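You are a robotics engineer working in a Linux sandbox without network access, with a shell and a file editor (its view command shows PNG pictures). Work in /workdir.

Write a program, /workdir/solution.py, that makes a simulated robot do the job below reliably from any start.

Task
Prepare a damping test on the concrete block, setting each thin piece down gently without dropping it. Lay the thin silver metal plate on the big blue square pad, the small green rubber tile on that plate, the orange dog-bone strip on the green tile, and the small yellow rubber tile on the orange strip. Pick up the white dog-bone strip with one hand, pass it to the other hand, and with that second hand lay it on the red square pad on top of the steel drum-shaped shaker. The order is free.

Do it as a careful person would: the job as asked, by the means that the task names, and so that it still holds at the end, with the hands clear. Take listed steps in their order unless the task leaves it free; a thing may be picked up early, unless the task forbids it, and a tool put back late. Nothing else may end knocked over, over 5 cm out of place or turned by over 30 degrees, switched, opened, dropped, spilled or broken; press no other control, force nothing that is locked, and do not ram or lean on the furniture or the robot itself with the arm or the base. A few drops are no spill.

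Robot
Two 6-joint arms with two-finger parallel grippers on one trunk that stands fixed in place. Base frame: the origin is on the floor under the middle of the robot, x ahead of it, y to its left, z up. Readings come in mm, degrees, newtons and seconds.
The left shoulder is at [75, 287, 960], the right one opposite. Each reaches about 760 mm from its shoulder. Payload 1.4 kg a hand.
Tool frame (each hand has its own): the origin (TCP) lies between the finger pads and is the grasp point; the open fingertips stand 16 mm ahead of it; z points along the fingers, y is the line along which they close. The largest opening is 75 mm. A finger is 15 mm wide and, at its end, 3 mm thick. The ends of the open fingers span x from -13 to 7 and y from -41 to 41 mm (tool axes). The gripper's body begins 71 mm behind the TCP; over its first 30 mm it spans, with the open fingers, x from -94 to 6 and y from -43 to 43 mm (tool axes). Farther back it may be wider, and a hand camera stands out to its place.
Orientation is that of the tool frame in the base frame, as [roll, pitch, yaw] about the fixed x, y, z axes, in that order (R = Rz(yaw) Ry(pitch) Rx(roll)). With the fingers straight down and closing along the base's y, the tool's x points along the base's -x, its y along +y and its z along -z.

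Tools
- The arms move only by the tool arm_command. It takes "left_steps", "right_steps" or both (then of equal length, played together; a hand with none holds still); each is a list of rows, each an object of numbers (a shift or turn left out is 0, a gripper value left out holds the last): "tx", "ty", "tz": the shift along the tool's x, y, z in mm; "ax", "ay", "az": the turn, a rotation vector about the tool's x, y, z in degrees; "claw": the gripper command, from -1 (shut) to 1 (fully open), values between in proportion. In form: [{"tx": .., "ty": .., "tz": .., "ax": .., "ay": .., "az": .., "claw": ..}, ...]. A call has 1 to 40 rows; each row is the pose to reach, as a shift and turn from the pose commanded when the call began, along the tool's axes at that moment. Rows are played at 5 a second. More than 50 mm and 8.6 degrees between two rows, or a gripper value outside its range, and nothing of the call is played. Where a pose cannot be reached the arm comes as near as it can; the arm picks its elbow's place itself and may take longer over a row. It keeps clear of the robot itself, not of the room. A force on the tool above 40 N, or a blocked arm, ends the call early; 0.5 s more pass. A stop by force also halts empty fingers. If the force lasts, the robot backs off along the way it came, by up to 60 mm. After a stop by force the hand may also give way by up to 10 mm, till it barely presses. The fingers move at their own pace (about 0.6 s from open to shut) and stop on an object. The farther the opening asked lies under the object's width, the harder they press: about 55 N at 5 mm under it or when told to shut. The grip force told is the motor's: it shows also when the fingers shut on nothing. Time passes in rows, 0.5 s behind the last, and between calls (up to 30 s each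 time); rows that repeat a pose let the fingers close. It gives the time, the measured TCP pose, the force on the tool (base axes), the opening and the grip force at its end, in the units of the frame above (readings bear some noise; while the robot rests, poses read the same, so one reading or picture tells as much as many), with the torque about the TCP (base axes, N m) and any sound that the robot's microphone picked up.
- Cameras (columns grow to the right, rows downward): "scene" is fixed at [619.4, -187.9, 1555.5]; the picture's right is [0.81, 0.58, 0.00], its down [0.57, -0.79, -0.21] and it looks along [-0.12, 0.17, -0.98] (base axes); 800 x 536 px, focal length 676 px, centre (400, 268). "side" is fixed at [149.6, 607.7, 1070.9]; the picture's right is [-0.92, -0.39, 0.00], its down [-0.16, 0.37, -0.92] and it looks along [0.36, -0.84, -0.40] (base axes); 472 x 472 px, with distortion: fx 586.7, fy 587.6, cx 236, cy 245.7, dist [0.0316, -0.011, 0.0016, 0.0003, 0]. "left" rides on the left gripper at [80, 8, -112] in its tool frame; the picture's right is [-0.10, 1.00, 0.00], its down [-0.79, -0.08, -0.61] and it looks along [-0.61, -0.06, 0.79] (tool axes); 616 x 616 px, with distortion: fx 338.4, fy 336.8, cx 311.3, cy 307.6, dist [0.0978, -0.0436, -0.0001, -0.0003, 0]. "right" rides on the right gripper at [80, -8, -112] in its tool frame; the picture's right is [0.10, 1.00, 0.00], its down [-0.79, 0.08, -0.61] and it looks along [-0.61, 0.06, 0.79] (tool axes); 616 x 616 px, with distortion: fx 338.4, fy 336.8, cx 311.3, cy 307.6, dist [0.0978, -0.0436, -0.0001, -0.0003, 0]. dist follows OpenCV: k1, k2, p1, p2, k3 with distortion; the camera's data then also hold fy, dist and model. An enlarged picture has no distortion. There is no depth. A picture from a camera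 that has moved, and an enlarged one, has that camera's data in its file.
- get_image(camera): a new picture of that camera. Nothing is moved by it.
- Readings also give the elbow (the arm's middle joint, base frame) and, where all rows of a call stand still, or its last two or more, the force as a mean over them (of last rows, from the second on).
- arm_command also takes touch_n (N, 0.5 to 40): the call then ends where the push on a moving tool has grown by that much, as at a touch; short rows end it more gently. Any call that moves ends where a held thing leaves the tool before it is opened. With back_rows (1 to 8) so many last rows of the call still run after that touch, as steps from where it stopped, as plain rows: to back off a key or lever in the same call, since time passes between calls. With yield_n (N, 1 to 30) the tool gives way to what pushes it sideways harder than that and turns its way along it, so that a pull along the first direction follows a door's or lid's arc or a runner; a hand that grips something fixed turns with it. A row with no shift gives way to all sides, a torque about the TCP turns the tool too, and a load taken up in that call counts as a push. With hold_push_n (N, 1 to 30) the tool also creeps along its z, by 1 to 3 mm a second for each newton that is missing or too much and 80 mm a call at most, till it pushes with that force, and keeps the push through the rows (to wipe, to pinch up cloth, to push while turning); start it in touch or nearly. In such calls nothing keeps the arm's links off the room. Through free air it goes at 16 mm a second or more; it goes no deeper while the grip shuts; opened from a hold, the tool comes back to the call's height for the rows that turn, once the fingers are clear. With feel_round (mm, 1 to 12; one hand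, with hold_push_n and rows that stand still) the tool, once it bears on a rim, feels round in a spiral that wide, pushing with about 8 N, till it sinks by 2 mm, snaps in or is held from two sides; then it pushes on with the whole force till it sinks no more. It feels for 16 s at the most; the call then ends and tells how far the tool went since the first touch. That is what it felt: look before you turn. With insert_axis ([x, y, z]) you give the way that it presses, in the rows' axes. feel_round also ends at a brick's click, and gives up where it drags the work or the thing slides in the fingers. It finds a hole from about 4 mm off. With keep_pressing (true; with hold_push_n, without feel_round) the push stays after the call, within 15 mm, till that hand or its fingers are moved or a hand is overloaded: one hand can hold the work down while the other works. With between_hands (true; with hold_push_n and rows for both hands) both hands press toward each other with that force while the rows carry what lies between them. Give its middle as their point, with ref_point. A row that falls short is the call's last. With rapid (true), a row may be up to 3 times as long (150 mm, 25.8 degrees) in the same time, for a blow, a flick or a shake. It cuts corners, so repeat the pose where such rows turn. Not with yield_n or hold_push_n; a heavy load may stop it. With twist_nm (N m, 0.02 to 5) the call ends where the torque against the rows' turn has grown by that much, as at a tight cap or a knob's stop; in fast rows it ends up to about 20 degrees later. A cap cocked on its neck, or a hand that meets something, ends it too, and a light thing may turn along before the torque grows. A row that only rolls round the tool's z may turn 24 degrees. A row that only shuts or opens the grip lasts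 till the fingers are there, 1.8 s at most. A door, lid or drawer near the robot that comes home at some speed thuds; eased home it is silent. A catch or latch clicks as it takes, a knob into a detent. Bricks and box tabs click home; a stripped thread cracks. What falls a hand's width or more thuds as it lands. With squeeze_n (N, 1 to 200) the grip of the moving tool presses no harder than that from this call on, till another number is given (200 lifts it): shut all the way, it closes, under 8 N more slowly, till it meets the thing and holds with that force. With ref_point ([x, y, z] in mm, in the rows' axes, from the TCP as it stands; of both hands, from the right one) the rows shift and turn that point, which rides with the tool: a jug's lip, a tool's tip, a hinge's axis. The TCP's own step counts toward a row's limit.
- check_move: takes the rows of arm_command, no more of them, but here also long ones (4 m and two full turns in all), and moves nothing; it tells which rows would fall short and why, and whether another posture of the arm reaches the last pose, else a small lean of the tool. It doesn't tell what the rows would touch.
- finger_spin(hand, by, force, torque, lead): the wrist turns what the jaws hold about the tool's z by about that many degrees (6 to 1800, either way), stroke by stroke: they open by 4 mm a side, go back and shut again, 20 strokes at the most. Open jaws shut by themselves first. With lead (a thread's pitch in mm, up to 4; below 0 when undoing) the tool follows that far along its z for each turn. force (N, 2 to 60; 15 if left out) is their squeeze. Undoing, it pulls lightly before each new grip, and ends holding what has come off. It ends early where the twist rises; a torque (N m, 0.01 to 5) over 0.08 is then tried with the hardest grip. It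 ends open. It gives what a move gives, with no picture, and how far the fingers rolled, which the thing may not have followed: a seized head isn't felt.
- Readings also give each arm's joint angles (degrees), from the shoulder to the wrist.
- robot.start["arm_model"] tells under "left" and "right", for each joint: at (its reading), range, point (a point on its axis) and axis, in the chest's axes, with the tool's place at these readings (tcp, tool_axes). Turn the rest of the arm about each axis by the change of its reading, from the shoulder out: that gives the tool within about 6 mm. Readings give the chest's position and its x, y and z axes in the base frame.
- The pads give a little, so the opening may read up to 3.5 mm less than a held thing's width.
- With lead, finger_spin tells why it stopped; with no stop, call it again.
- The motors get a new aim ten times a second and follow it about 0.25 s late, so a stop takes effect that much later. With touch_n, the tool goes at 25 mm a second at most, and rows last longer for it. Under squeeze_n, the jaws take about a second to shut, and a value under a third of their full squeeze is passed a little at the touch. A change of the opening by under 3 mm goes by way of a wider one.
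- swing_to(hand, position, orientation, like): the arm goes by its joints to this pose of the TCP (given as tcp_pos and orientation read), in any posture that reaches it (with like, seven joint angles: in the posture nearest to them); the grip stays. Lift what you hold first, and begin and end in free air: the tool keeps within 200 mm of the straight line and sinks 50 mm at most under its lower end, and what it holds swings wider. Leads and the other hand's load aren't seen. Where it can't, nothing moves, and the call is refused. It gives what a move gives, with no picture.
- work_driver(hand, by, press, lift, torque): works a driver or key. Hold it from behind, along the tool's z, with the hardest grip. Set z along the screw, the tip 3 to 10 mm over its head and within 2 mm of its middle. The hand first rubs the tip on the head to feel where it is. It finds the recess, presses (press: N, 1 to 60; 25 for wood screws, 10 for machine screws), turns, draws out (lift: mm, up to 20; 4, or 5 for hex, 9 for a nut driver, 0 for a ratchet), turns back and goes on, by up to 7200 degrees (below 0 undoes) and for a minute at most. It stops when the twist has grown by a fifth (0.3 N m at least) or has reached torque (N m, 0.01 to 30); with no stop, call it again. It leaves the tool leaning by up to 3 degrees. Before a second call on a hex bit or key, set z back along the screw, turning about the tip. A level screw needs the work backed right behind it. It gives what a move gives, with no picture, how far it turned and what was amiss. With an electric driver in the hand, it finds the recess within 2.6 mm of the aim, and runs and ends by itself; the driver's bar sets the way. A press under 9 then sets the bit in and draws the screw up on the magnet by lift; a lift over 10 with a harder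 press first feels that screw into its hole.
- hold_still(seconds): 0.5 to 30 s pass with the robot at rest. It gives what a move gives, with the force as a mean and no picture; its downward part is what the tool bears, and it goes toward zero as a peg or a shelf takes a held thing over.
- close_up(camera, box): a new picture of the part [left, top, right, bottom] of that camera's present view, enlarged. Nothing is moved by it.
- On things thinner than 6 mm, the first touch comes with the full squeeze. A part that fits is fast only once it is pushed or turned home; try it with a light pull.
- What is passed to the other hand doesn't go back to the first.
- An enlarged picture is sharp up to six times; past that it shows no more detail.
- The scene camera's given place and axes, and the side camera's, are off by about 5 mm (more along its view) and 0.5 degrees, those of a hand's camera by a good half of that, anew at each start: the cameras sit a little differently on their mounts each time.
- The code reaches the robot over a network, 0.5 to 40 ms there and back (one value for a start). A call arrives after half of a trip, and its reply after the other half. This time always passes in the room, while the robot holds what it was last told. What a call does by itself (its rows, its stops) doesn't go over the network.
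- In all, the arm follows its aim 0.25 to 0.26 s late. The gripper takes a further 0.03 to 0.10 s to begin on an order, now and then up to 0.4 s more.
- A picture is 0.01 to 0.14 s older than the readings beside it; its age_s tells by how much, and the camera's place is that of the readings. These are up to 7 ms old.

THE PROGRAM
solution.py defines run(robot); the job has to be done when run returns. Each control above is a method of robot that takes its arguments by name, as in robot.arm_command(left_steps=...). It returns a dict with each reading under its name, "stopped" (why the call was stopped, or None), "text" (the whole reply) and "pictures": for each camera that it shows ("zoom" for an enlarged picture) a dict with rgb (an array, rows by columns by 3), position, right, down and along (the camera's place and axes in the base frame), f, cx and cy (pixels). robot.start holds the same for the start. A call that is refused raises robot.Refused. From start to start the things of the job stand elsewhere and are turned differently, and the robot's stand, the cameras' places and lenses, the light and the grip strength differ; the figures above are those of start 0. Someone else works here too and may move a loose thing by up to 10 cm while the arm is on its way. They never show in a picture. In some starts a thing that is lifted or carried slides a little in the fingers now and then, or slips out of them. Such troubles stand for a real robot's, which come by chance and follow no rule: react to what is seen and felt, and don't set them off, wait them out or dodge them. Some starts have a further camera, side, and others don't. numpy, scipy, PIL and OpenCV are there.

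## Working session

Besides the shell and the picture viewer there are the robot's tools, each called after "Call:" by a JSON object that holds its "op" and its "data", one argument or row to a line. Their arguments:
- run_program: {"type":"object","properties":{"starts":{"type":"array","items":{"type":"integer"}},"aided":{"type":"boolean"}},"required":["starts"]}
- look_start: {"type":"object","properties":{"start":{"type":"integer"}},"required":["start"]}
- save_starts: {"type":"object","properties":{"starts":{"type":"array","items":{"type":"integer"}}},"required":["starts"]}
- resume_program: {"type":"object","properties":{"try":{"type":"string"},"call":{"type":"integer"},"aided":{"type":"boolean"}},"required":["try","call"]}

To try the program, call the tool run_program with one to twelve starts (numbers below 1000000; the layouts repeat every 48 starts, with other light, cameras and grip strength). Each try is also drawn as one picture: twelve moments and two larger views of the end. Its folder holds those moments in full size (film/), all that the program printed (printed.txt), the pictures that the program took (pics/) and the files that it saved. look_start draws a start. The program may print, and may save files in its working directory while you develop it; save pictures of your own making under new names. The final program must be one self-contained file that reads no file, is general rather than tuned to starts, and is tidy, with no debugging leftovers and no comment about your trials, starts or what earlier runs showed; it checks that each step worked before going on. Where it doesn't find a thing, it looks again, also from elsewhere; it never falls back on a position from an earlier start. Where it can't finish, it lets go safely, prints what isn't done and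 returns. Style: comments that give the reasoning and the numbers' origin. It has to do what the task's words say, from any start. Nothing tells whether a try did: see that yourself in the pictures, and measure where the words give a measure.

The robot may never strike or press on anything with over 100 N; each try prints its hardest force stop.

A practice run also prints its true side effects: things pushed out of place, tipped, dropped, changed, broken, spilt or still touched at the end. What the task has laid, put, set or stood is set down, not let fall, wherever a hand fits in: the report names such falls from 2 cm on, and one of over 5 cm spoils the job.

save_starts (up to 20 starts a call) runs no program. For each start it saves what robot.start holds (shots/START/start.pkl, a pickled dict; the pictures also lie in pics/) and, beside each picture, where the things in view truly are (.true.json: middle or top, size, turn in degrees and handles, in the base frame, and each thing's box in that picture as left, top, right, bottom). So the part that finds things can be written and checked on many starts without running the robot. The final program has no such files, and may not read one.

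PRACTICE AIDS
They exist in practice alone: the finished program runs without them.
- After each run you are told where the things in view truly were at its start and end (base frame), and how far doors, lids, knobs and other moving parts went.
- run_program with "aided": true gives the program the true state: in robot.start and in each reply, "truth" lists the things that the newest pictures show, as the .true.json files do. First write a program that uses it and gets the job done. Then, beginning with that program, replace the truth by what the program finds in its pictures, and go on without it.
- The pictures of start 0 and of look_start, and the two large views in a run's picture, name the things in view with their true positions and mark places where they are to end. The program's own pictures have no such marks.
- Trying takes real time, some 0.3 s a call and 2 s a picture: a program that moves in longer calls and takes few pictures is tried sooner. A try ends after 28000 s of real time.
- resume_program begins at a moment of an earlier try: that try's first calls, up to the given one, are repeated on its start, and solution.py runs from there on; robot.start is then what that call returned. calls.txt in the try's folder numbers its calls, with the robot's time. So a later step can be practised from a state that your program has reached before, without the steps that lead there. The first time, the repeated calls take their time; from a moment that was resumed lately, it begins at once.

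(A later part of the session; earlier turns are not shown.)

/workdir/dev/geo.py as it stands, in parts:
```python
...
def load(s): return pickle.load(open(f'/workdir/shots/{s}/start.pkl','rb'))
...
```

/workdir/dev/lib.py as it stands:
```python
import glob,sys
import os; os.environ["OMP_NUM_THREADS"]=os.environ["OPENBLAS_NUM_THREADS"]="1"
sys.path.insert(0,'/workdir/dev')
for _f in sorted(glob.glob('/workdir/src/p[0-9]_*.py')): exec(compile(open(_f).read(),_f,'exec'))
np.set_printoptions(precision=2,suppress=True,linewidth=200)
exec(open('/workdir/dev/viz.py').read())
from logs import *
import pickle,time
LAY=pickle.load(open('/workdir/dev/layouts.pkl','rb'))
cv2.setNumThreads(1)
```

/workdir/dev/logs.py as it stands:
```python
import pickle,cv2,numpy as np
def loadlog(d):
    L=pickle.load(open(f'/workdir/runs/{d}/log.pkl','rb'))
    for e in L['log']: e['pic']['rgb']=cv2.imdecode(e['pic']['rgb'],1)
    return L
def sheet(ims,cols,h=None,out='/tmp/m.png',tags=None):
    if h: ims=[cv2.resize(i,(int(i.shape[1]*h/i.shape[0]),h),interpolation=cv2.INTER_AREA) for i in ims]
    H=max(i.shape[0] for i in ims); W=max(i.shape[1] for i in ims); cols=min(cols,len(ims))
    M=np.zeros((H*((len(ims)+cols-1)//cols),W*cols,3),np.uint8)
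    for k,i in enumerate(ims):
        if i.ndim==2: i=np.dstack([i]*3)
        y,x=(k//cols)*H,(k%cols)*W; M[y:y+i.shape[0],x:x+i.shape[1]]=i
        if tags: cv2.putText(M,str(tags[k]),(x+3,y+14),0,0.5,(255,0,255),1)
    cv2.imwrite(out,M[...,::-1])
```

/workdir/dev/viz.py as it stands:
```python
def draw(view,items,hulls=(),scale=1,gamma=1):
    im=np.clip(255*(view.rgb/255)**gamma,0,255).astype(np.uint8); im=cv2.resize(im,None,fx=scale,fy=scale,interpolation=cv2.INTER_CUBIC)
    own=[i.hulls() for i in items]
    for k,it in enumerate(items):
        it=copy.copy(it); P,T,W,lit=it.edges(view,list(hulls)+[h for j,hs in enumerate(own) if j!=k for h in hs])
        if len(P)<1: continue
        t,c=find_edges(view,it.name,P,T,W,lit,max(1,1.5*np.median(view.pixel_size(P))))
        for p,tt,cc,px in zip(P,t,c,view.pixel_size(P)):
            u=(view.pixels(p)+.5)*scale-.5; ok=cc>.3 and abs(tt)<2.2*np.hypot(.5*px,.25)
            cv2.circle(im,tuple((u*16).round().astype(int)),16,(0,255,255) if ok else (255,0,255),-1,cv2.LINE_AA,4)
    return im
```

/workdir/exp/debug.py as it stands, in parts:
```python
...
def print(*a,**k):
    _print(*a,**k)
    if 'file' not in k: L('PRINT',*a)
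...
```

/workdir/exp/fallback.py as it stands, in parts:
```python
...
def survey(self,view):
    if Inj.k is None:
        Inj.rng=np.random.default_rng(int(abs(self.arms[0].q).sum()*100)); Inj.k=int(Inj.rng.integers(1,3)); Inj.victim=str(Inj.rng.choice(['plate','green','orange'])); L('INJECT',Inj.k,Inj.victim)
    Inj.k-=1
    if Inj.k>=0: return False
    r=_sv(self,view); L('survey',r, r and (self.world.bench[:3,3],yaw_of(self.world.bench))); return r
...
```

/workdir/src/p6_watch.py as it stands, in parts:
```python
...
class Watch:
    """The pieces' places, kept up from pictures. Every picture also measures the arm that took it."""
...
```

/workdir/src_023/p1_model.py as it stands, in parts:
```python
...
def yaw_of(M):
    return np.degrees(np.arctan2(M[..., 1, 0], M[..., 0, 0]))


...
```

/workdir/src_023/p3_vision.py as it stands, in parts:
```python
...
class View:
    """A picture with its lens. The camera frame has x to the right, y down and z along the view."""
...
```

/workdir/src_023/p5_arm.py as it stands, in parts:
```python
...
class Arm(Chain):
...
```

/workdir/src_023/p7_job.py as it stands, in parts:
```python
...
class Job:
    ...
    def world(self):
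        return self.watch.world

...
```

Call:
{"op": "run_program", "data": {
  "starts": [120,123,126,129,132,135]
}}

```text
start 120: the program ran to its end; ended at 1864 s after 1439 calls; force stops 0; side effects: rubber is still touched; picture: runs/027_start120/film.png
truly, at the start (base frame, mm): shim middle [445.0, -188.0, 551.0], turned 72.0 degrees; impact pad middle [397.0, -37.0, 560.0], turned 77.0 degrees; rubber sample middle [447.0, 59.0, 558.0], turned 21.0 degrees; tensile coupon middle [597.0, 24.0, 553.0], turned 5.0 degrees; tensile coupon middle [560.0, 94.0, 553.0], turned 15.0 degrees; impact pad middle [620.0, -170.0, 896.0], turned -90.0 degrees; rubber sample middle [485.0, -25.0, 580.0], turned -90.0 degrees; specimen shaker table middle [623.0, -174.0, 868.0], slid to -0.0 (shut -5.0, open 5.0)
truly, at the end (base frame, mm): shim middle [403.0, -33.0, 571.0], turned 39.0 degrees; impact pad middle [397.0, -36.0, 560.0], turned 77.0 degrees; rubber sample middle [404.0, -31.0, 580.0], turned 40.0 degrees; tensile coupon middle [406.0, -27.0, 591.0], turned 40.0 degrees; tensile coupon middle [625.0, -168.0, 909.0], turned -171.0 degrees; impact pad middle [620.0, -170.0, 896.0], turned -90.0 degrees; rubber sample middle [301.0, -92.0, 545.0], turned 91.0 degrees; specimen shaker table middle [623.0, -174.0, 868.0], slid to -0.0 (shut -5.0, open 5.0); sweep controller power switch middle [402.0, -506.0, 616.0], turned to -0.0 degrees (shut 0.0, open 44.0); sweep controller level dial middle [407.0, -580.0, 619.0], turned to 0.0 degrees (shut 0.0, open 100.0)
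truly, parts that move: specimen shaker table slides from -5 (shut) to 5 (open) mm: -0 at the start, -0.3 to -0 on the way, -0 at the end; right wing turns from -5 (shut) to 5 (open) degrees: 0 at the start, 0 to 0 on the way, 0 at the end; sweep controller power switch turns from 0 (shut) to 44 (open) degrees: -0 at the start, -0 to -0 on the way, -0 at the end; sweep controller level dial turns from 0 (shut) to 100 (open) degrees: 0 at the start, 0 to 0 on the way, 0 at the end; grey cooling blower speed dial turns from 0 (shut) to 100 (open) degrees: 0 at the start, 0 to 0 on the way, 0 at the end; sweep controller start button slides from 0 (shut) to 3 (open) mm: -0 at the start, -0 to -0 on the way, -0 at the end; aircraft propeller turns from 0 (shut) to 360 (open) degrees: -0 at the start, -0 to -0 on the way, -0 at the end
Setback: the yellow piece did not come to rest in its place.
Setback: the yellow piece did not come to rest in its place.
Setback: the yellow piece did not come to rest in its place.
Setback: the yellow piece did not come to rest in its place.
Setback: the yellow piece did not come to rest in its place.
Setback: the yellow piece did not come to rest in its place.
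Setback: the yellow piece did not come to rest in its place.
Setback: the yellow piece did not come to rest in its place.
Setback: the yellow piece did not come to rest in its place.
Setback: the yellow piece did not come to rest in its place.
Setback: the yellow piece did not come to rest in its place.
Setback: the yellow piece did not come to rest in its place.
Setback: the yellow piece did not come to rest in its place.
Setback: the yellow piece did not come to rest in its place.
Setback: the yellow piece did not come to rest in its place.
Setback: the yellow piece did not come to rest in its place.
Setback: the yellow piece did not come to rest in its place.
Setback: the yellow piece did not come to rest in its place.
Setback: the yellow piece did not come to rest in its place.
Setback: the yellow piece did not come to rest in its place.
Setback: the yellow piece did not come to rest in its place.
Not done: the orange piece does not lie on the green one.
Not done: the yellow piece does not lie on the orange one.
calls 1439 looks 308 cpu 244

start 123: the program ran to its end; ended at 680 s after 379 calls; force stops 0; side effects: none; picture: runs/027_start123/film.png
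truly, at the start (base frame, mm): shim middle [473.0, -209.0, 551.0], turned -84.0 degrees; impact pad middle [399.0, -15.0, 560.0], turned 99.0 degrees; rubber sample middle [410.0, 85.0, 558.0], turned -104.0 degrees; tensile coupon middle [541.0, 80.0, 553.0], turned 174.0 degrees; tensile coupon middle [597.0, 143.0, 553.0], turned -9.0 degrees; impact pad middle [620.0, -120.0, 896.0], turned -90.0 degrees; rubber sample middle [485.0, 25.0, 580.0], turned -90.0 degrees; specimen shaker table middle [623.0, -124.0, 868.0], slid to -0.0 (shut -5.0, open 5.0)
truly, at the end (base frame, mm): shim middle [402.0, -12.0, 571.0], turned -51.0 degrees; impact pad middle [399.0, -15.0, 560.0], turned 99.0 degrees; rubber sample middle [402.0, -11.0, 580.0], turned -142.0 degrees; tensile coupon middle [403.0, -13.0, 591.0], turned 130.0 degrees; tensile coupon middle [623.0, -119.0, 909.0], turned -172.0 degrees; impact pad middle [620.0, -120.0, 896.0], turned -90.0 degrees; rubber sample middle [403.0, -13.0, 602.0], turned -140.0 degrees; sweep controller power switch middle [402.0, -456.0, 616.0], turned to -0.0 degrees (shut 0.0, open 44.0); sweep controller level dial middle [407.0, -530.0, 619.0], turned to 0.0 degrees (shut 0.0, open 100.0); right wing middle [728.0, 518.0, 979.0], turned to 0.0 degrees (shut -5.0, open 5.0); specimen shaker table middle [623.0, -124.0, 868.0], slid to -0.0 (shut -5.0, open 5.0); sweep controller start button middle [412.0, -604.0, 617.0], slid to -0.0 (shut 0.0, open 3.0)
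truly, parts that move: specimen shaker table slides from -5 (shut) to 5 (open) mm: -0 at the start, -0.2 to -0 on the way, -0 at the end; right wing turns from -5 (shut) to 5 (open) degrees: 0 at the start, 0 to 0 on the way, 0 at the end; sweep controller power switch turns from 0 (shut) to 44 (open) degrees: -0 at the start, -0 to -0 on the way, -0 at the end; sweep controller level dial turns from 0 (shut) to 100 (open) degrees: 0 at the start, 0 to 0 on the way, 0 at the end; sweep controller start button slides from 0 (shut) to 3 (open) mm: -0 at the start, -0 to -0 on the way, -0 at the end; grey cooling blower speed dial turns from 0 (shut) to 100 (open) degrees: 0 at the start, 0 to 0 on the way, 0 at the end
Setback: the fingers shut to 0 mm on the plate piece.
Setback: the right arm fell short: it did not follow its rows.
Setback: the fingers shut to 0 mm on the plate piece.
Setback: the fingers shut to 0 mm on the plate piece.
Setback: the right arm fell short: stopped in row 5 (right hand): the arm was blocked; the commanded pose is now the measured one.
Done: the stack stands on the blue pad and the white strip lies on the red pad.
calls 379 looks 104 cpu 138

start 126: the program ran to its end; ended at 995 s after 348 calls; force stops 3, the hardest at 40 N; side effects: none; picture: runs/027_start126/film.png
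truly, at the start (base frame, mm): shim middle [359.0, -60.0, 551.0], turned 157.0 degrees; impact pad middle [351.0, 52.0, 560.0], turned -129.0 degrees; rubber sample middle [347.0, 189.0, 558.0], turned -160.0 degrees; tensile coupon middle [500.0, 135.0, 553.0], turned 0.0 degrees; tensile coupon middle [478.0, 198.0, 553.0], turned 157.0 degrees; impact pad middle [570.0, -70.0, 896.0], turned -90.0 degrees; rubber sample middle [435.0, 75.0, 580.0], turned -90.0 degrees; specimen shaker table middle [573.0, -74.0, 868.0], slid to -0.0 (shut -5.0, open 5.0)
truly, at the end (base frame, mm): shim middle [351.0, 52.0, 571.0], turned -130.0 degrees; impact pad middle [351.0, 52.0, 560.0], turned -129.0 degrees; rubber sample middle [347.0, 189.0, 558.0], turned -160.0 degrees; tensile coupon middle [500.0, 135.0, 553.0], turned 0.0 degrees; tensile coupon middle [573.0, -70.0, 909.0], turned 9.0 degrees; impact pad middle [570.0, -70.0, 896.0], turned -90.0 degrees; rubber sample middle [435.0, 75.0, 580.0], turned -90.0 degrees; sweep controller power switch middle [352.0, -406.0, 616.0], turned to -0.0 degrees (shut 0.0, open 44.0); right wing middle [678.0, 569.0, 979.0], turned to -0.0 degrees (shut -5.0, open 5.0); sweep controller level dial middle [357.0, -480.0, 619.0], turned to 0.0 degrees (shut 0.0, open 100.0); sweep controller start button middle [362.0, -554.0, 617.0], slid to -0.0 (shut 0.0, open 3.0); specimen shaker table middle [573.0, -74.0, 868.0], slid to -0.0 (shut -5.0, open 5.0)
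truly, parts that move: specimen shaker table slides from -5 (shut) to 5 (open) mm: -0 at the start, -0.3 to -0 on the way, -0 at the end; right wing turns from -5 (shut) to 5 (open) degrees: 0 at the start, -2.2 to 0.5 on the way, -0 at the end; sweep controller power switch turns from 0 (shut) to 44 (open) degrees: -0 at the start, -0 to -0 on the way, -0 at the end; sweep controller level dial turns from 0 (shut) to 100 (open) degrees: 0 at the start, 0 to 0 on the way, 0 at the end; right aileron turns from -20 (shut) to 20 (open) degrees: -0 at the start, -0 to -0 on the way, -0 at the end; sweep controller start button slides from 0 (shut) to 3 (open) mm: -0 at the start, -0 to -0 on the way, -0 at the end; grey cooling blower speed dial turns from 0 (shut) to 100 (open) degrees: 0 at the start, 0 to 0 on the way, 0 at the end
 short: stopped in row 18 (left hand): the force on the tool passed its limit at 40 N (the readings are from after the stop); the commanded pose is now the measured one.
Setback: the left arm fell short: stopped in row 18 (left hand): the arm was blocked (forearm on something outside); the commanded pose is now the measured one.
Setback: the left arm fell short: stopped in row 18 (left hand): the arm was blocked (forearm on something outside); the commanded pose is now the measured one.
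Setback: the left arm fell short: stopped in row 18 (left hand): the arm was blocked (forearm on something outside); the commanded pose is now the measured one.
Setback: the left arm fell short: stopped in row 18 (left hand): the arm was blocked (forearm on something outside); the commanded pose is now the measured one.
Setback: the left arm fell short: stopped in row 18 (left hand): the arm was blocked (forearm on something outside); the commanded pose is now the measured one.
Setback: the left arm fell short: stopped in row 18 (left hand): the arm was blocked (forearm on something outside); the commanded pose is now the measured one.
Setback: the left arm fell short: stopped in row 18 (left hand): the arm was blocked (forearm on something outside); the commanded pose is now the measured one.
Setback: the left arm fell short: stopped in row 17 (left hand): the arm was blocked (forearm on something outside); the commanded pose is now the measured one.
Setback: the left arm fell short: stopped in row 18 (left hand): the arm was blocked (forearm on something outside); the commanded pose is now the measured one.
Setback: the left arm fell short: stopped in row 17 (left hand): the arm was blocked (forearm on something outside); the commanded pose is now the measured one.
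Setback: the left arm fell short: stopped in row 17 (left hand): the force on the tool passed its limit at 40 N (the readings are from after the stop); the commanded pose is now the measured one.
Setback: the left arm fell short: stopped in row 18 (left hand): the arm was blocked (forearm on something outside); the commanded pose is now the measured one.
Setback: the left arm fell short: stopped in row 18 (left hand): the arm was blocked (forearm on something outside); the commanded pose is now the measured one.
Not done: the green piece does not lie on the plate one.
Not done: the orange piece does not lie on the green one.
Not done: the yellow piece does not lie on the orange one.
calls 348 looks 150 cpu 404

start 129: the program ran to its end; ended at 427 s after 233 calls; force stops 0; side effects: none; picture: runs/027_start129/film.png
truly, at the start (base frame, mm): shim middle [454.0, -203.0, 551.0], turned -162.0 degrees; impact pad middle [430.0, -79.0, 560.0], turned 158.0 degrees; rubber sample middle [421.0, 17.0, 558.0], turned 90.0 degrees; tensile coupon middle [514.0, 121.0, 553.0], turned -95.0 degrees; tensile coupon middle [655.0, 144.0, 553.0], turned 172.0 degrees; impact pad middle [620.0, -120.0, 896.0], turned -90.0 degrees; rubber sample middle [485.0, 25.0, 580.0], turned -90.0 degrees; specimen shaker table middle [623.0, -124.0, 868.0], slid to -0.0 (shut -5.0, open 5.0)
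truly, at the end (base frame, mm): shim middle [431.0, -76.0, 571.0], turned -150.0 degrees; impact pad middle [429.0, -77.0, 560.0], turned 158.0 degrees; rubber sample middle [432.0, -75.0, 580.0], turned 130.0 degrees; tensile coupon middle [435.0, -73.0, 591.0], turned 31.0 degrees; tensile coupon middle [623.0, -119.0, 909.0], turned 10.0 degrees; impact pad middle [620.0, -120.0, 896.0], turned -90.0 degrees; rubber sample middle [432.0, -72.0, 602.0], turned -149.0 degrees; sweep controller power switch middle [402.0, -456.0, 616.0], turned to -0.0 degrees (shut 0.0, open 44.0); sweep controller level dial middle [407.0, -530.0, 619.0], turned to 0.0 degrees (shut 0.0, open 100.0); right wing middle [728.0, 518.0, 979.0], turned to 0.0 degrees (shut -5.0, open 5.0); specimen shaker table middle [623.0, -124.0, 868.0], slid to -0.1 (shut -5.0, open 5.0); sweep controller start button middle [412.0, -604.0, 617.0], slid to -0.0 (shut 0.0, open 3.0)
truly, parts that move: specimen shaker table slides from -5 (shut) to 5 (open) mm: -0 at the start, -0.2 to -0 on the way, -0.1 at the end; right wing turns from -5 (shut) to 5 (open) degrees: 0 at the start, 0 to 0 on the way, 0 at the end; grey cooling blower speed dial turns from 0 (shut) to 100 (open) degrees: 0 at the start, 0 to 0 on the way, 0 at the end; right aileron turns from -20 (shut) to 20 (open) degrees: -0 at the start, -0 to -0 on the way, -0 at the end; sweep controller level dial turns from 0 (shut) to 100 (open) degrees: 0 at the start, 0 to 0 on the way, 0 at the end; sweep controller power switch turns from 0 (shut) to 44 (open) degrees: -0 at the start, -0 to -0 on the way, -0 at the end; sweep controller start button slides from 0 (shut) to 3 (open) mm: -0 at the start, -0 to -0 on the way, -0 at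 the end
Done: the stack stands on the blue pad and the white strip lies on the red pad.
calls 233 looks 78 cpu 103

start 132: the program ran to its end; ended at 433 s after 224 calls; force stops 0; side effects: none; picture: runs/027_start132/film.png
truly, at the start (base frame, mm): shim middle [390.0, -172.0, 551.0], turned -1.0 degrees; impact pad middle [428.0, -93.0, 560.0], turned -2.0 degrees; rubber sample middle [437.0, 146.0, 558.0], turned -97.0 degrees; tensile coupon middle [515.0, 74.0, 553.0], turned 22.0 degrees; tensile coupon middle [596.0, 148.0, 553.0], turned -169.0 degrees; impact pad middle [620.0, -120.0, 896.0], turned -90.0 degrees; rubber sample middle [485.0, 25.0, 580.0], turned -90.0 degrees; specimen shaker table middle [623.0, -124.0, 868.0], slid to -0.0 (shut -5.0, open 5.0)
truly, at the end (base frame, mm): shim middle [428.0, -92.0, 571.0], turned 99.0 degrees; impact pad middle [428.0, -93.0, 560.0], turned -2.0 degrees; rubber sample middle [429.0, -95.0, 580.0], turned -140.0 degrees; tensile coupon middle [431.0, -93.0, 591.0], turned 31.0 degrees; tensile coupon middle [623.0, -119.0, 909.0], turned 10.0 degrees; impact pad middle [620.0, -120.0, 896.0], turned -90.0 degrees; rubber sample middle [433.0, -91.0, 602.0], turned -59.0 degrees; sweep controller power switch middle [402.0, -456.0, 616.0], turned to -0.0 degrees (shut 0.0, open 44.0); sweep controller level dial middle [407.0, -530.0, 619.0], turned to 0.0 degrees (shut 0.0, open 100.0); right wing middle [728.0, 518.0, 979.0], turned to 0.0 degrees (shut -5.0, open 5.0); specimen shaker table middle [623.0, -124.0, 868.0], slid to -0.0 (shut -5.0, open 5.0); sweep controller start button middle [412.0, -604.0, 617.0], slid to -0.0 (shut 0.0, open 3.0)
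truly, parts that move: specimen shaker table slides from -5 (shut) to 5 (open) mm: -0 at the start, -0.1 to -0 on the way, -0 at the end; right wing turns from -5 (shut) to 5 (open) degrees: 0 at the start, 0 to 0 on the way, 0 at the end; grey cooling blower speed dial turns from 0 (shut) to 100 (open) degrees: 0 at the start, 0 to 0 on the way, 0 at the end; sweep controller power switch turns from 0 (shut) to 44 (open) degrees: -0 at the start, -0 to -0 on the way, -0 at the end; sweep controller level dial turns from 0 (shut) to 100 (open) degrees: 0 at the start, 0 to 0 on the way, 0 at the end; sweep controller start button slides from 0 (shut) to 3 (open) mm: -0 at the start, -0 to -0 on the way, -0 at the end
Done: the stack stands on the blue pad and the white strip lies on the red pad.
calls 224 looks 78 cpu 108

start 135: the program ran to its end; ended at 438 s after 227 calls; force stops 0; side effects: none; picture: runs/027_start135/film.png
truly, at the start (base frame, mm): shim middle [520.0, -174.0, 551.0], turned -29.0 degrees; impact pad middle [430.0, -76.0, 560.0], turned 22.0 degrees; rubber sample middle [390.0, 21.0, 558.0], turned 121.0 degrees; tensile coupon middle [545.0, 168.0, 553.0], turned -125.0 degrees; tensile coupon middle [489.0, 205.0, 553.0], turned -115.0 degrees; impact pad middle [665.0, 0.0, 896.0], turned -45.0 degrees; rubber sample middle [467.0, 7.0, 580.0], turned -45.0 degrees; right wing middle [289.0, 528.0, 979.0], turned to 0.0 degrees (shut -5.0, open 5.0); right aileron middle [587.0, 419.0, 966.0], turned to -0.0 degrees (shut -20.0, open 20.0); specimen shaker table middle [670.0, -1.0, 868.0], slid to -0.0 (shut -5.0, open 5.0)
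truly, at the end (base frame, mm): shim middle [430.0, -75.0, 571.0], turned -8.0 degrees; impact pad middle [430.0, -76.0, 560.0], turned 22.0 degrees; rubber sample middle [430.0, -75.0, 580.0], turned -150.0 degrees; tensile coupon middle [432.0, -74.0, 591.0], turned 20.0 degrees; tensile coupon middle [661.0, -4.0, 909.0], turned 31.0 degrees; impact pad middle [665.0, 0.0, 896.0], turned -45.0 degrees; rubber sample middle [435.0, -72.0, 602.0], turned -68.0 degrees; right wing middle [289.0, 528.0, 979.0], turned to 0.0 degrees (shut -5.0, open 5.0); right aileron middle [587.0, 419.0, 966.0], turned to -0.0 degrees (shut -20.0, open 20.0); specimen shaker table middle [670.0, -1.0, 868.0], slid to -0.0 (shut -5.0, open 5.0)
truly, parts that move: right wing turns from -5 (shut) to 5 (open) degrees: 0 at the start, 0 to 0 on the way, 0 at the end; right aileron turns from -20 (shut) to 20 (open) degrees: -0 at the start, -0 to -0 on the way, -0 at the end; specimen shaker table slides from -5 (shut) to 5 (open) mm: -0 at the start, -0.1 to -0 on the way, -0 at the end; grey cooling blower speed dial turns from 0 (shut) to 100 (open) degrees: 0 at the start, 0 to 0 on the way, 0 at the end; sweep controller power switch turns from 0 (shut) to 44 (open) degrees: -0 at the start, -0 to -0 on the way, -0 at the end; sweep controller level dial turns from 0 (shut) to 100 (open) degrees: 0 at the start, 0 to 0 on the way, 0 at the end
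Done: the stack stands on the blue pad and the white strip lies on the red pad.
calls 227 looks 75 cpu 117
```

```bash
cd /workdir && for s in 120 123 126 129 132 135; do grep -h -E "INJECT|survey" runs/027_start$s/trace.txt | tr '\n' ' '; echo; done; python3 dev/an.py 027_start12 027_start13 | cut -c1-1500
```

```text
[  2   1.7] INJECT 2 orange [ 12  13.7] survey True (array([ 621.5, -181.5,    0. ]), np.float64(38.0)) [152 303.8] INJECT misplaced orange 
[  2   1.7] INJECT 2 green [ 12  13.5] survey True (array([ 649.2, -122.9,    0. ]), np.float64(4.250430063991142)) [275 486.7] INJECT misplaced green 
[  2   1.6] INJECT 2 orange [ 12  13.5] survey True (array([582.6, -79.2,   0. ]), np.float64(-22.0)) 
[  2   1.6] INJECT 1 orange [  7   7.9] survey True (array([ 629.7, -113.1,   -0. ]), np.float64(1.6366880242502675)) [154 291.1] INJECT misplaced orange 
[  2   1.6] INJECT 1 green [  7   8.3] survey True (array([ 613.3, -113.1,    0. ]), np.float64(2.1733295312642524)) [121 259.3] INJECT misplaced green 
[  2   1.7] INJECT 2 green [ 12  12.8] survey False False [ 12  12.8] survey True (array([654.7, -17.8,   0. ]), np.float64(50.0)) [124 263.5] INJECT misplaced green 
027_start120 wL-47/40 H1.0/z625/-48/35 pR-7/35/k-10 gR0/20 oR-53/35/k-10 yR0/45 yL0/15
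      @12 hunt blue | @12 hunt-bl path least-32 0.0s kind0 ends45,-32 | look3S bl->new | look3S ye->new | look3S pl->new | look4S ye->22mm,-2d | look4S gr->new | look4S wh->new | @16 hunt orange | look6S or->new | @18 pick-wh path least-36 3.1s kind0 ends-34,38 | look12S LOST plate 3 | @45 hand-wh path least-34 1.0s kind0 ends35,-34 | @61 hunt plate | look20S pl->new | @70 pick-pl borne True calls2 miss[3.  2.7 0.6] F[-1.2 -1.   5.8 | @119 lay-or path least4 0.6s kind1 ends4,30 | @152 clear_away yellow | @153 pick-ye path least-33 2.3s kind0 ends-33,43 | @164 put_away yellow left | @176 put_-ye borne False calls5 miss[ -0.8   0.9 -10.7] F[-4.2  7 | @186 put_-ye borne False calls5 miss[ -0.4   2.5 -11.1] F[-2.7  3 | @198 put_-ye borne False calls5 miss[ -2.8   3.8 -11.5] F[-2.2  3 | @208 put_-ye borne False calls5 miss[ -2.1   0.3 -11.8] F[-1.9  3 | @218 put_-ye borne False calls5 miss[  0.3   1.4 -11.3] F[-2.9  3 | @220 T: the yellow piece did not come to rest in its place | put_-ye:touch x5 | @222 put_away yellow left | @233 put_-ye borne False calls5 miss[  0.    0.7 -11. ] F[-2.   3 | @243 put_-ye borne False calls5 miss[ -1.6   1.5 -11.5] F[-4.2  5 | @254 put_-ye borne False calls5 miss[ -2.    2.9 -12. ] F[-4.5  7 | @265 put_-ye borne False calls5 miss[-0.  -2.4 -9.5] F[-0.8  1.5  | @276 put_-ye borne False calls5 miss[ -4.    5.  -11.3] F[-1.8  4 | @278 T: the yellow piece did not come to rest in its place | put_-ye:touch x5 | @280 put_away yellow left | @290 put_-ye bo
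027_start123 wL-47/40 H1.0/z625/-48/35 pR0/-20/k-10 pR7/-20/k-10 pR7/-15/k-10 pR-7/-20/k-10 pR0/35 pR0/35 gL0/15 oL-16/15 oL47/15 gR0/15 oL47/15 yL-7/45
      look0S wh->new | @12 hunt blue | look3S bl->new | look3S gr->new | look3S ye->new | look3S or->new | look3S pl->new | @68 pick-pl borne True calls3 miss[-10.4   1.5   4.3] F[-9.7 -2. | @78 pick-pl borne True calls3 miss[-10.6   2.5   4.7] F[-9.8 -0. | @88 pick-pl borne True calls3 miss[-10.5   2.6   4.5] F[-7.9 -0. | @90 pick-pl grip r 0 -> 0.0 44.6N moved[17.9 -0.8 -0.2] | @90 T: the fingers shut to 0 mm on the plate piece | @91 pick-pl grip r 12.0 -> 12.3 0.2N moved[-3.3  0.4  0.5] | pick-pl:touch x3 | @104 pick-pl borne True calls3 miss[-2.2  1.9 24. ] F[-11.5  -5.9 | @114 T: the right arm fell short: it did not follow its rows | @116 pick-pl grip r 55.0 -> 55.0 0.0N moved[-5.7  0.8  0.7] | @129 pick-pl borne True calls3 miss[-11.9   2.6   4.3] F[-8.8 -2. | @139 pick-pl borne True calls3 miss[-12.1   2.3   4.1] F[-10.1  - | @149 pick-pl borne True calls3 miss[-12.5   2.5   3.9] F[-9.3 -2. | @151 pick-pl grip r 0 -> 0.0 44.2N moved[18.8 -0.4 -0.7] | @151 T: the fingers shut to 0 mm on the plate piece | @152 pick-pl grip r 12.0 -> 12.0 0.2N moved[-5.1  1.4  1. ] | pick-pl:touch x3 | @165 pick-pl borne True calls3 miss[-9.6 -0.7  4. ] F[-8.7 -5.2 1 | @175 pick-pl borne True calls3 miss[-9.6  0.9  4.6] F[-8.9 -2.4 1 | @185 pick-pl borne True calls3 miss[-9.5  2.4  4.1] F[-8.9  0.  1 | @187 pick-pl grip r 0 -> 0.1 44.1N moved[15.  -1.1 -0.7] | @187 T: the fingers shut to 0 mm on the plate piece | pick-pl:touch x3 | @190 pick-pl path least-1 1.1s kind0 ends-1,40 | @191 !! 
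027_start126 wL-47/45 H0.9/z625/-48/30 pR0/20
      @12 hunt blue | look3S bl->new | look3S ye->new | look3S or->new | look3S wh->new | look3S pl->new | look4S or->22mm,-0d | @16 hunt green | look7S LOST yellow  | @27 !! arm_command stopped in row 18 (left hand): the force on the tool passed its limit at 40 N (the readings are | @27 T: the left arm fell short: stopped in row 18 (left hand): the force on the tool passed its limit at 40 N (the | look11S ye->new | @37 pick-wh borne True calls3 miss[-0.9 -0.2 -1.1] F[-4.4  2.3 1 | @40 pick-wh grip l 0 -> 22.9 59.7N moved[ 4.  -1.6  0.4] | look16S LOST yellow  | @74 hunt yellow | look26S ye->new | look27S ye->38mm,-2d | @89 pick-pl grip r 0 -> 28.5 60.2N moved[4.  2.7 0.5] | look32S LOST yellow  | @105 hunt green | look36S ye->new | look37S ye->38mm,-3d | look38S LOST yellow  | @117 !! arm_command stopped in row 17 (left hand): the arm was blocked (forearm on something outside); the commande | @117 T: the left arm fell short: stopped in row 17 (left hand): the arm was blocked (forearm on something outside); | look42S ye->new | @120 hunt green | look43S ye->12mm,0d | look44S ye->37mm,-92d | look45S LOST yellow  | @132 !! arm_command stopped in row 19 (left hand): the arm was blocked (forearm on something outside); the commande | @132 T: the left arm fell short: stopped in row 19 (left hand): the arm was blocked (forearm on something outside); | @135 hunt green | look50S ye->new | look51S ye->38mm,-3d | look54S LOST yellow  | @147 !! arm_command stopped in row 18 (left hand): t
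027_start129 wL-47/40 H1.0/z625/-48/35 pR0/30 gR0/20 oL-8/15 oL-47/15 yL-7/50 yL0/25 oR-47/15 yR0/30
      look0S bl->new | look0S gr->new | look0S ye->new | look0S or->new | look0S wh->new | look0S pl->new | look32S or->32mm,-2d | @103 pick-or borne True calls3 miss[ 0.6 -0.1 -1.3] F[-2.6  1.8   | @131 lay-ye path least7 0.0s kind0 ends7,35 | lay-ye:touch x2 | @154 clear_away yellow | @166 put_away yellow left | @174 put_-ye borne True calls3 miss[ 0.9 -1.  -1.8] F[-3.2  2.    | @189 pick-or borne False calls5 miss[ 1.4  0.2 -9.3] F[-2.6 -2.2  | @216 pick-ye grip r 0 -> 42.9 51.8N moved[2.2 2.2 2.8]
027_start132 wL-47/40 wL-47/40 H1.0/z625/-48/35 pR0/10 gL0/25 oR47/45 oR-47/15 gL0/30 oR-47/15 yR-7/50
      look0S bl->new | look0S gr->new | look0S ye->new | look0S or->new | look0S wh->new | look0S pl->new | look3S LOST white 4 | @9 hunt white | look4S wh->new | @105 pick-or borne True calls3 miss[ 1.   2.4 -1. ] F[-5.9 -4.9   | @110 lay-or path least3 1.1s kind1 ends3,30 | @121 clear_away orange | @130 pick-or borne False calls5 miss[ -0.9  -0.9 -11. ] F[-3.2 -2 | @135 put_away orange right | @210 lay-ye path least5 0.5s kind0 ends5,35
027_start135 wL-47/30 H0.8/z625/-48/45 pR0/5 gR0/15 oL-16/20/l-16 oL-47/15 gR0/15 oR8/15 yR0/50/k-10
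      look0S or->new | look1S pl->new | @12 hunt blue | @12 hunt-bl path least7 0.3s kind0 ends37,7 | look3S pl->16mm,1d | look3S bl->new | look3S gr->new | look3S ye->new | look3S wh->new | @73 lay-pl borne True calls3 miss[ 1.2 -0.4 -1.1] F[-4.3 -2.7   | @124 clear_away orange | @133 pick-or borne False calls5 miss[ -0.    0.1 -10.8] F[-2.8  3 | @136 pick-or grip l 0 -> 23.0 52.3N moved[ 0.8 -1.9  2.2] | @138 put_away orange left | @186 pick-or borne True calls3 miss[ 0.7 -0.4 -1.4] F[-6.2 -6.4   | @212 lay-ye path least7 0.6s kind0 ends7,35
```

```bash
cd /workdir && grep -n -E "==|TROUBLE|!!" runs/027_start126/trace.txt | head -30 | cut -c1-200; head -12 runs/027_start126/trace.txt | cut -c1-330
```

```text
10:[ 12  13.5] == hunt blue
17:[ 16  39.4] == hunt green
38:[ 27  91.1]   !! arm_command stopped in row 18 (left hand): the force on the tool passed its limit at 40 N (the readings are from after the stop); the commanded pose is now the measured one []
39:[ 27  91.1] TROUBLE the left arm fell short: stopped in row 18 (left hand): the force on the tool passed its limit at 40 N (the readings are from after the stop); the commanded pose is now the meas
43:[ 30  92.7] == pick  white left {'heading': 180.0, 'along': -47.0, 'tilt': 45.0, 'lean': 0.0, 'skew': 0.0, 'opening': 37.0}
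56:[ 42 122.1] == hand_over white left
80:[ 61 174.9] == lay white right
95:[ 74 202.1] == hunt yellow
106:[ 80 217.1] == pick  plate right {'heading': 180.0, 'along': 0.0, 'tilt': 20.0, 'lean': 0.0, 'skew': 0.0, 'opening': 43.0}
119:[ 91 242.9] == lay plate right
135:[105 266.1] == hunt green
158:[117 312.1]   !! arm_command stopped in row 17 (left hand): the arm was blocked (forearm on something outside); the commanded pose is now the measured one []
159:[117 312.1] TROUBLE the left arm fell short: stopped in row 17 (left hand): the arm was blocked (forearm on something outside); the commanded pose is now the measured one
163:[120 314.0] == hunt green
186:[132 356.1]   !! arm_command stopped in row 19 (left hand): the arm was blocked (forearm on something outside); the commanded pose is now the measured one []
187:[132 356.1] TROUBLE the left arm fell short: stopped in row 19 (left hand): the arm was blocked (forearm on something outside); the commanded pose is now the measured one
191:[135 358.0] == hunt green
214:[147 399.9]   !! arm_command stopped in row 18 (left hand): the force on the tool passed its limit at 40 N (the readings are from after the stop); the commanded pose is now the measured one []
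215:[147 399.9] TROUBLE the left arm fell short: stopped in row 18 (left hand): the force on the tool passed its limit at 40 N (the readings are from after the stop); the commanded pose is now the mea
219:[150 401.8] == hunt green
242:[162 445.2]   !! arm_command stopped in row 18 (left hand): the arm was blocked (forearm on something outside); the commanded pose is now the measured one []
243:[162 445.2] TROUBLE the left arm fell short: stopped in row 18 (left hand): the arm was blocked (forearm on something outside); the commanded pose is now the measured one
247:[165 446.8] == hunt green
270:[177 491.1]   !! arm_command stopped in row 18 (left hand): the arm was blocked (forearm on something outside); the commanded pose is now the measured one []
271:[177 491.1] TROUBLE the left arm fell short: stopped in row 18 (left hand): the arm was blocked (forearm on something outside); the commanded pose is now the measured one
275:[180 492.8] == hunt green
298:[192 538.0]   !! arm_command stopped in row 18 (left hand): the arm was blocked (forearm on something outside); the commanded pose is now the measured one []
299:[192 538.0] TROUBLE the left arm fell short: stopped in row 18 (left hand): the arm was blocked (forearm on something outside); the commanded pose is now the measured one
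303:[195 539.7] == hunt green
326:[207 586.8]   !! arm_command stopped in row 18 (left hand): the arm was blocked (forearm on something outside); the commanded pose is now the measured one []
[  2   1.6] INJECT 2 orange
[  3   4.3]   move l len168 miss[-0.3 -0.8 -2.3][0.2 0.4 0.2] F[-0.5  0.1 -2.1] w75.0
[  4   7.8]   move r len299 miss[ 0.9  0.5 -1.9][-0.   0.3  0. ] F[1.2 0.6 0.5] w74.9
[  8  10.8]   move l len173 miss[-0.6  0.5 -1.2][-0.   0.3 -0.2] F[-1.9  0.5 -2.5] w75.0
[  9  13.5]   move r len172 miss[-0.4 -1.2 -2.3][-0.2  0.6  0. ] F[0.9 0.6 0. ] w74.9
[ 12  13.5] look0S - re0.8/0.7 bo0.1/0.2 re->[585.4 -84.4 886. ][ 2.7 -5.2  0.  -0.  -0.   0.5] 6.7s
[ 12  13.5] survey True (array([582.6, -79.2,   0. ]), np.float64(-22.0))
[ 12  13.5] look1S l re1.0/0.7 bo0.0/0.1 tip[ 427.3  196.5 1049.5] d[-1.3 -5.4  9.2 -0.5  0.9  1. ] 6.0s
[ 12  13.5] look2S r re1.0/0.8 tip[ 433.4 -221.1 1048.5] d[ -1.  -19.4   8.8   2.    1.4   1.2] 5.7s
[ 12  13.5] == hunt blue
[ 12  13.5]   path least99 0.0s kind0 ends99,99
[ 13  36.6]   move l len227 miss[-1.4 -1.  -2.2][0.  0.6 0. ] F[ 0.4 -0.3 -0.8] w75.0
```

```bash
cd /workdir && python3 dev/ov.py 3 420 0 027_start120:0-2 027_start126:0-2 027_start135:0-2 2>&1 | tail -3; cat dev/ov.py; ls runs/027_start120/pics | head
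```

```text
import sys,cv2,glob; sys.path.insert(0,'/workdir/dev')
from logs import sheet
# usage: ov.py COLS HEIGHT CROP(0/1) run:n,n,n ...
ims=[];tags=[]
for a in sys.argv[4:]:
    r,ns=a.split(':'); d=sorted(glob.glob(f'/workdir/runs/*{r}'))[-1]
    for n in ns.split(','):
        for k in (range(int(n.split('-')[0]),int(n.split('-')[1])+1) if '-' in n else [int(n)]):
            im=cv2.imread(f'{d}/o{k:03d}.jpg')[...,::-1]
            if sys.argv[3]=='1' and im.shape[0]==616: im=im[30:410,118:498]
            ims.append(im); tags.append(f'{r}:{k}')
sheet(ims,int(sys.argv[1]),int(sys.argv[2]),tags=tags)
000_left.json
000_left.png
000_right.json
000_right.png
000_scene.json
000_scene.png
000_side.json
000_side.png
006_scene.json
006_scene.png
```

View /tmp/m.png

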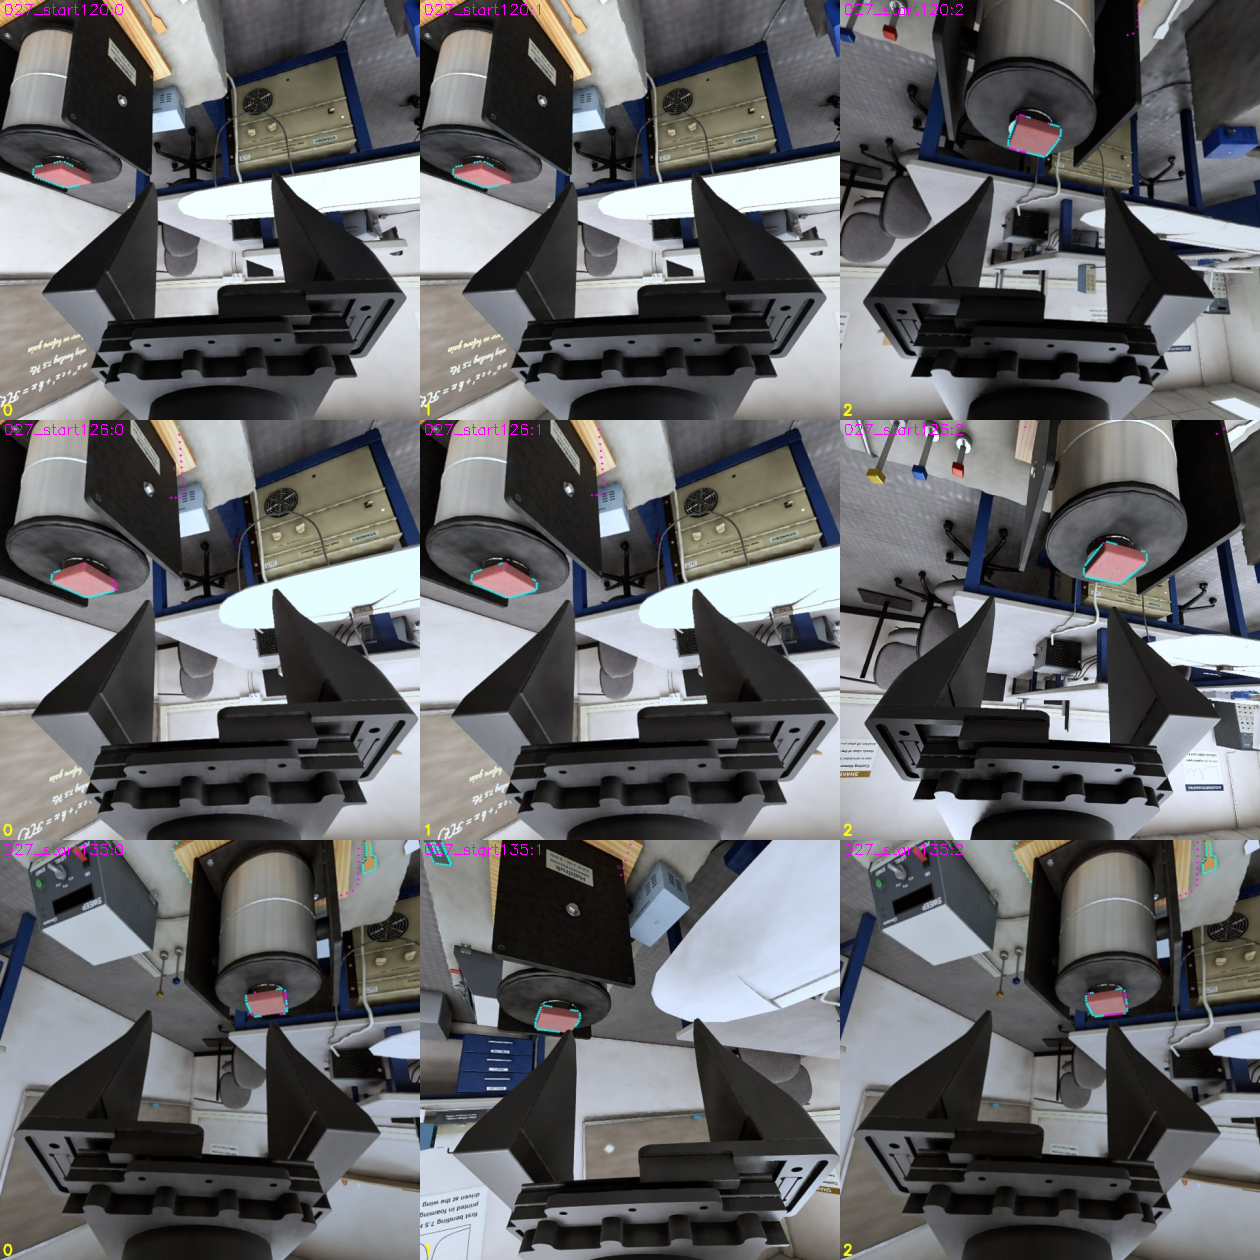

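```bash
cd /workdir/dev && cat > t_b3.py <<'E'
from lib import *
for s in map(int,sys.argv[1:]):
    st=pickle.load(open(f'/workdir/shots/{s}/start.pkl','rb')); B,P=LAY[s%48]
    class R: start=st
    arms=[Arm(R,k) for k in ('left','right')]; arms[0].partner,arms[1].partner=arms[::-1]; w=Watch(R,arms)
    upd=w.update; o=[]
    def u(view,*a,**k):
        it=upd(view,*a,**k); o.append('%.2f/%.2f r%.2f'%(it[-1].support,it[-1].seen,it[0].support)); return it
    w.update=u
    w.survey(View(st['pictures']['scene'],w.gains['scene']))
    print(s,*o,'%.1f'%(yaw_of(w.world.bench)-yaw_of(B)) if w.world else '',flush=True)
E
(python3 t_b3.py $(seq 200 247) 250 278 283 298 326 331 346 374 379 394 > /tmp/a.txt 2>&1 & python3 t_b3.py $(seq 0 59) > /tmp/b.txt 2>&1; wait); cat /tmp/a.txt /tmp/b.txt > /tmp/c.txt; wc -l /tmp/c.txt; echo low support; sort -k2,2 /tmp/c.txt | head -12; echo low seen; sort -t/ -k2,2 /tmp/c.txt | head -8; echo low red; sort -k3,3 /tmp/c.txt | head -5; echo yaw; sort -k4,4g /tmp/c.txt | sed -n '1,3p;$p'
```

```text
118 /tmp/c.txt
low support
200 0.54/0.50 r1.00 -0.3
210 0.68/0.28 r0.93 0.2
216 0.69/0.33 r0.88 0.4
59 0.70/0.40 r0.95 0.2
9 0.72/0.35 r0.94 0.4
247 0.72/0.37 r0.90 0.3
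201 0.73/0.35 r0.89 -0.0
221 0.75/0.32 r0.72 -0.3
44 0.76/0.54 r0.79 0.3
241 0.77/0.29 r0.98 0.1
53 0.77/0.29 r0.97 -0.1
54 0.82/0.44 r0.98 -0.2
low seen
214 0.85/0.27 r0.74 0.6
29 1.00/0.27 r0.95 -0.1
26 0.93/0.27 r0.96 -0.0
0 0.96/0.27 r0.96 0.0
239 1.00/0.28 r0.89 -0.2
16 0.99/0.28 r0.92 -0.1
210 0.68/0.28 r0.93 0.2
217 0.99/0.28 r0.96 0.1
low red
212 0.97/0.52 r0.71 -0.2
221 0.75/0.32 r0.72 -0.3
204 0.99/0.49 r0.74 -0.0
214 0.85/0.27 r0.74 0.6
32 0.98/0.40 r0.74 0.3
yaw
224 0.95/0.33 r0.98 -0.9
394 0.90/0.54 r0.99 -0.7
57 0.86/0.49 r0.98 -0.6
298 0.87/0.53 r0.99 0.7
```

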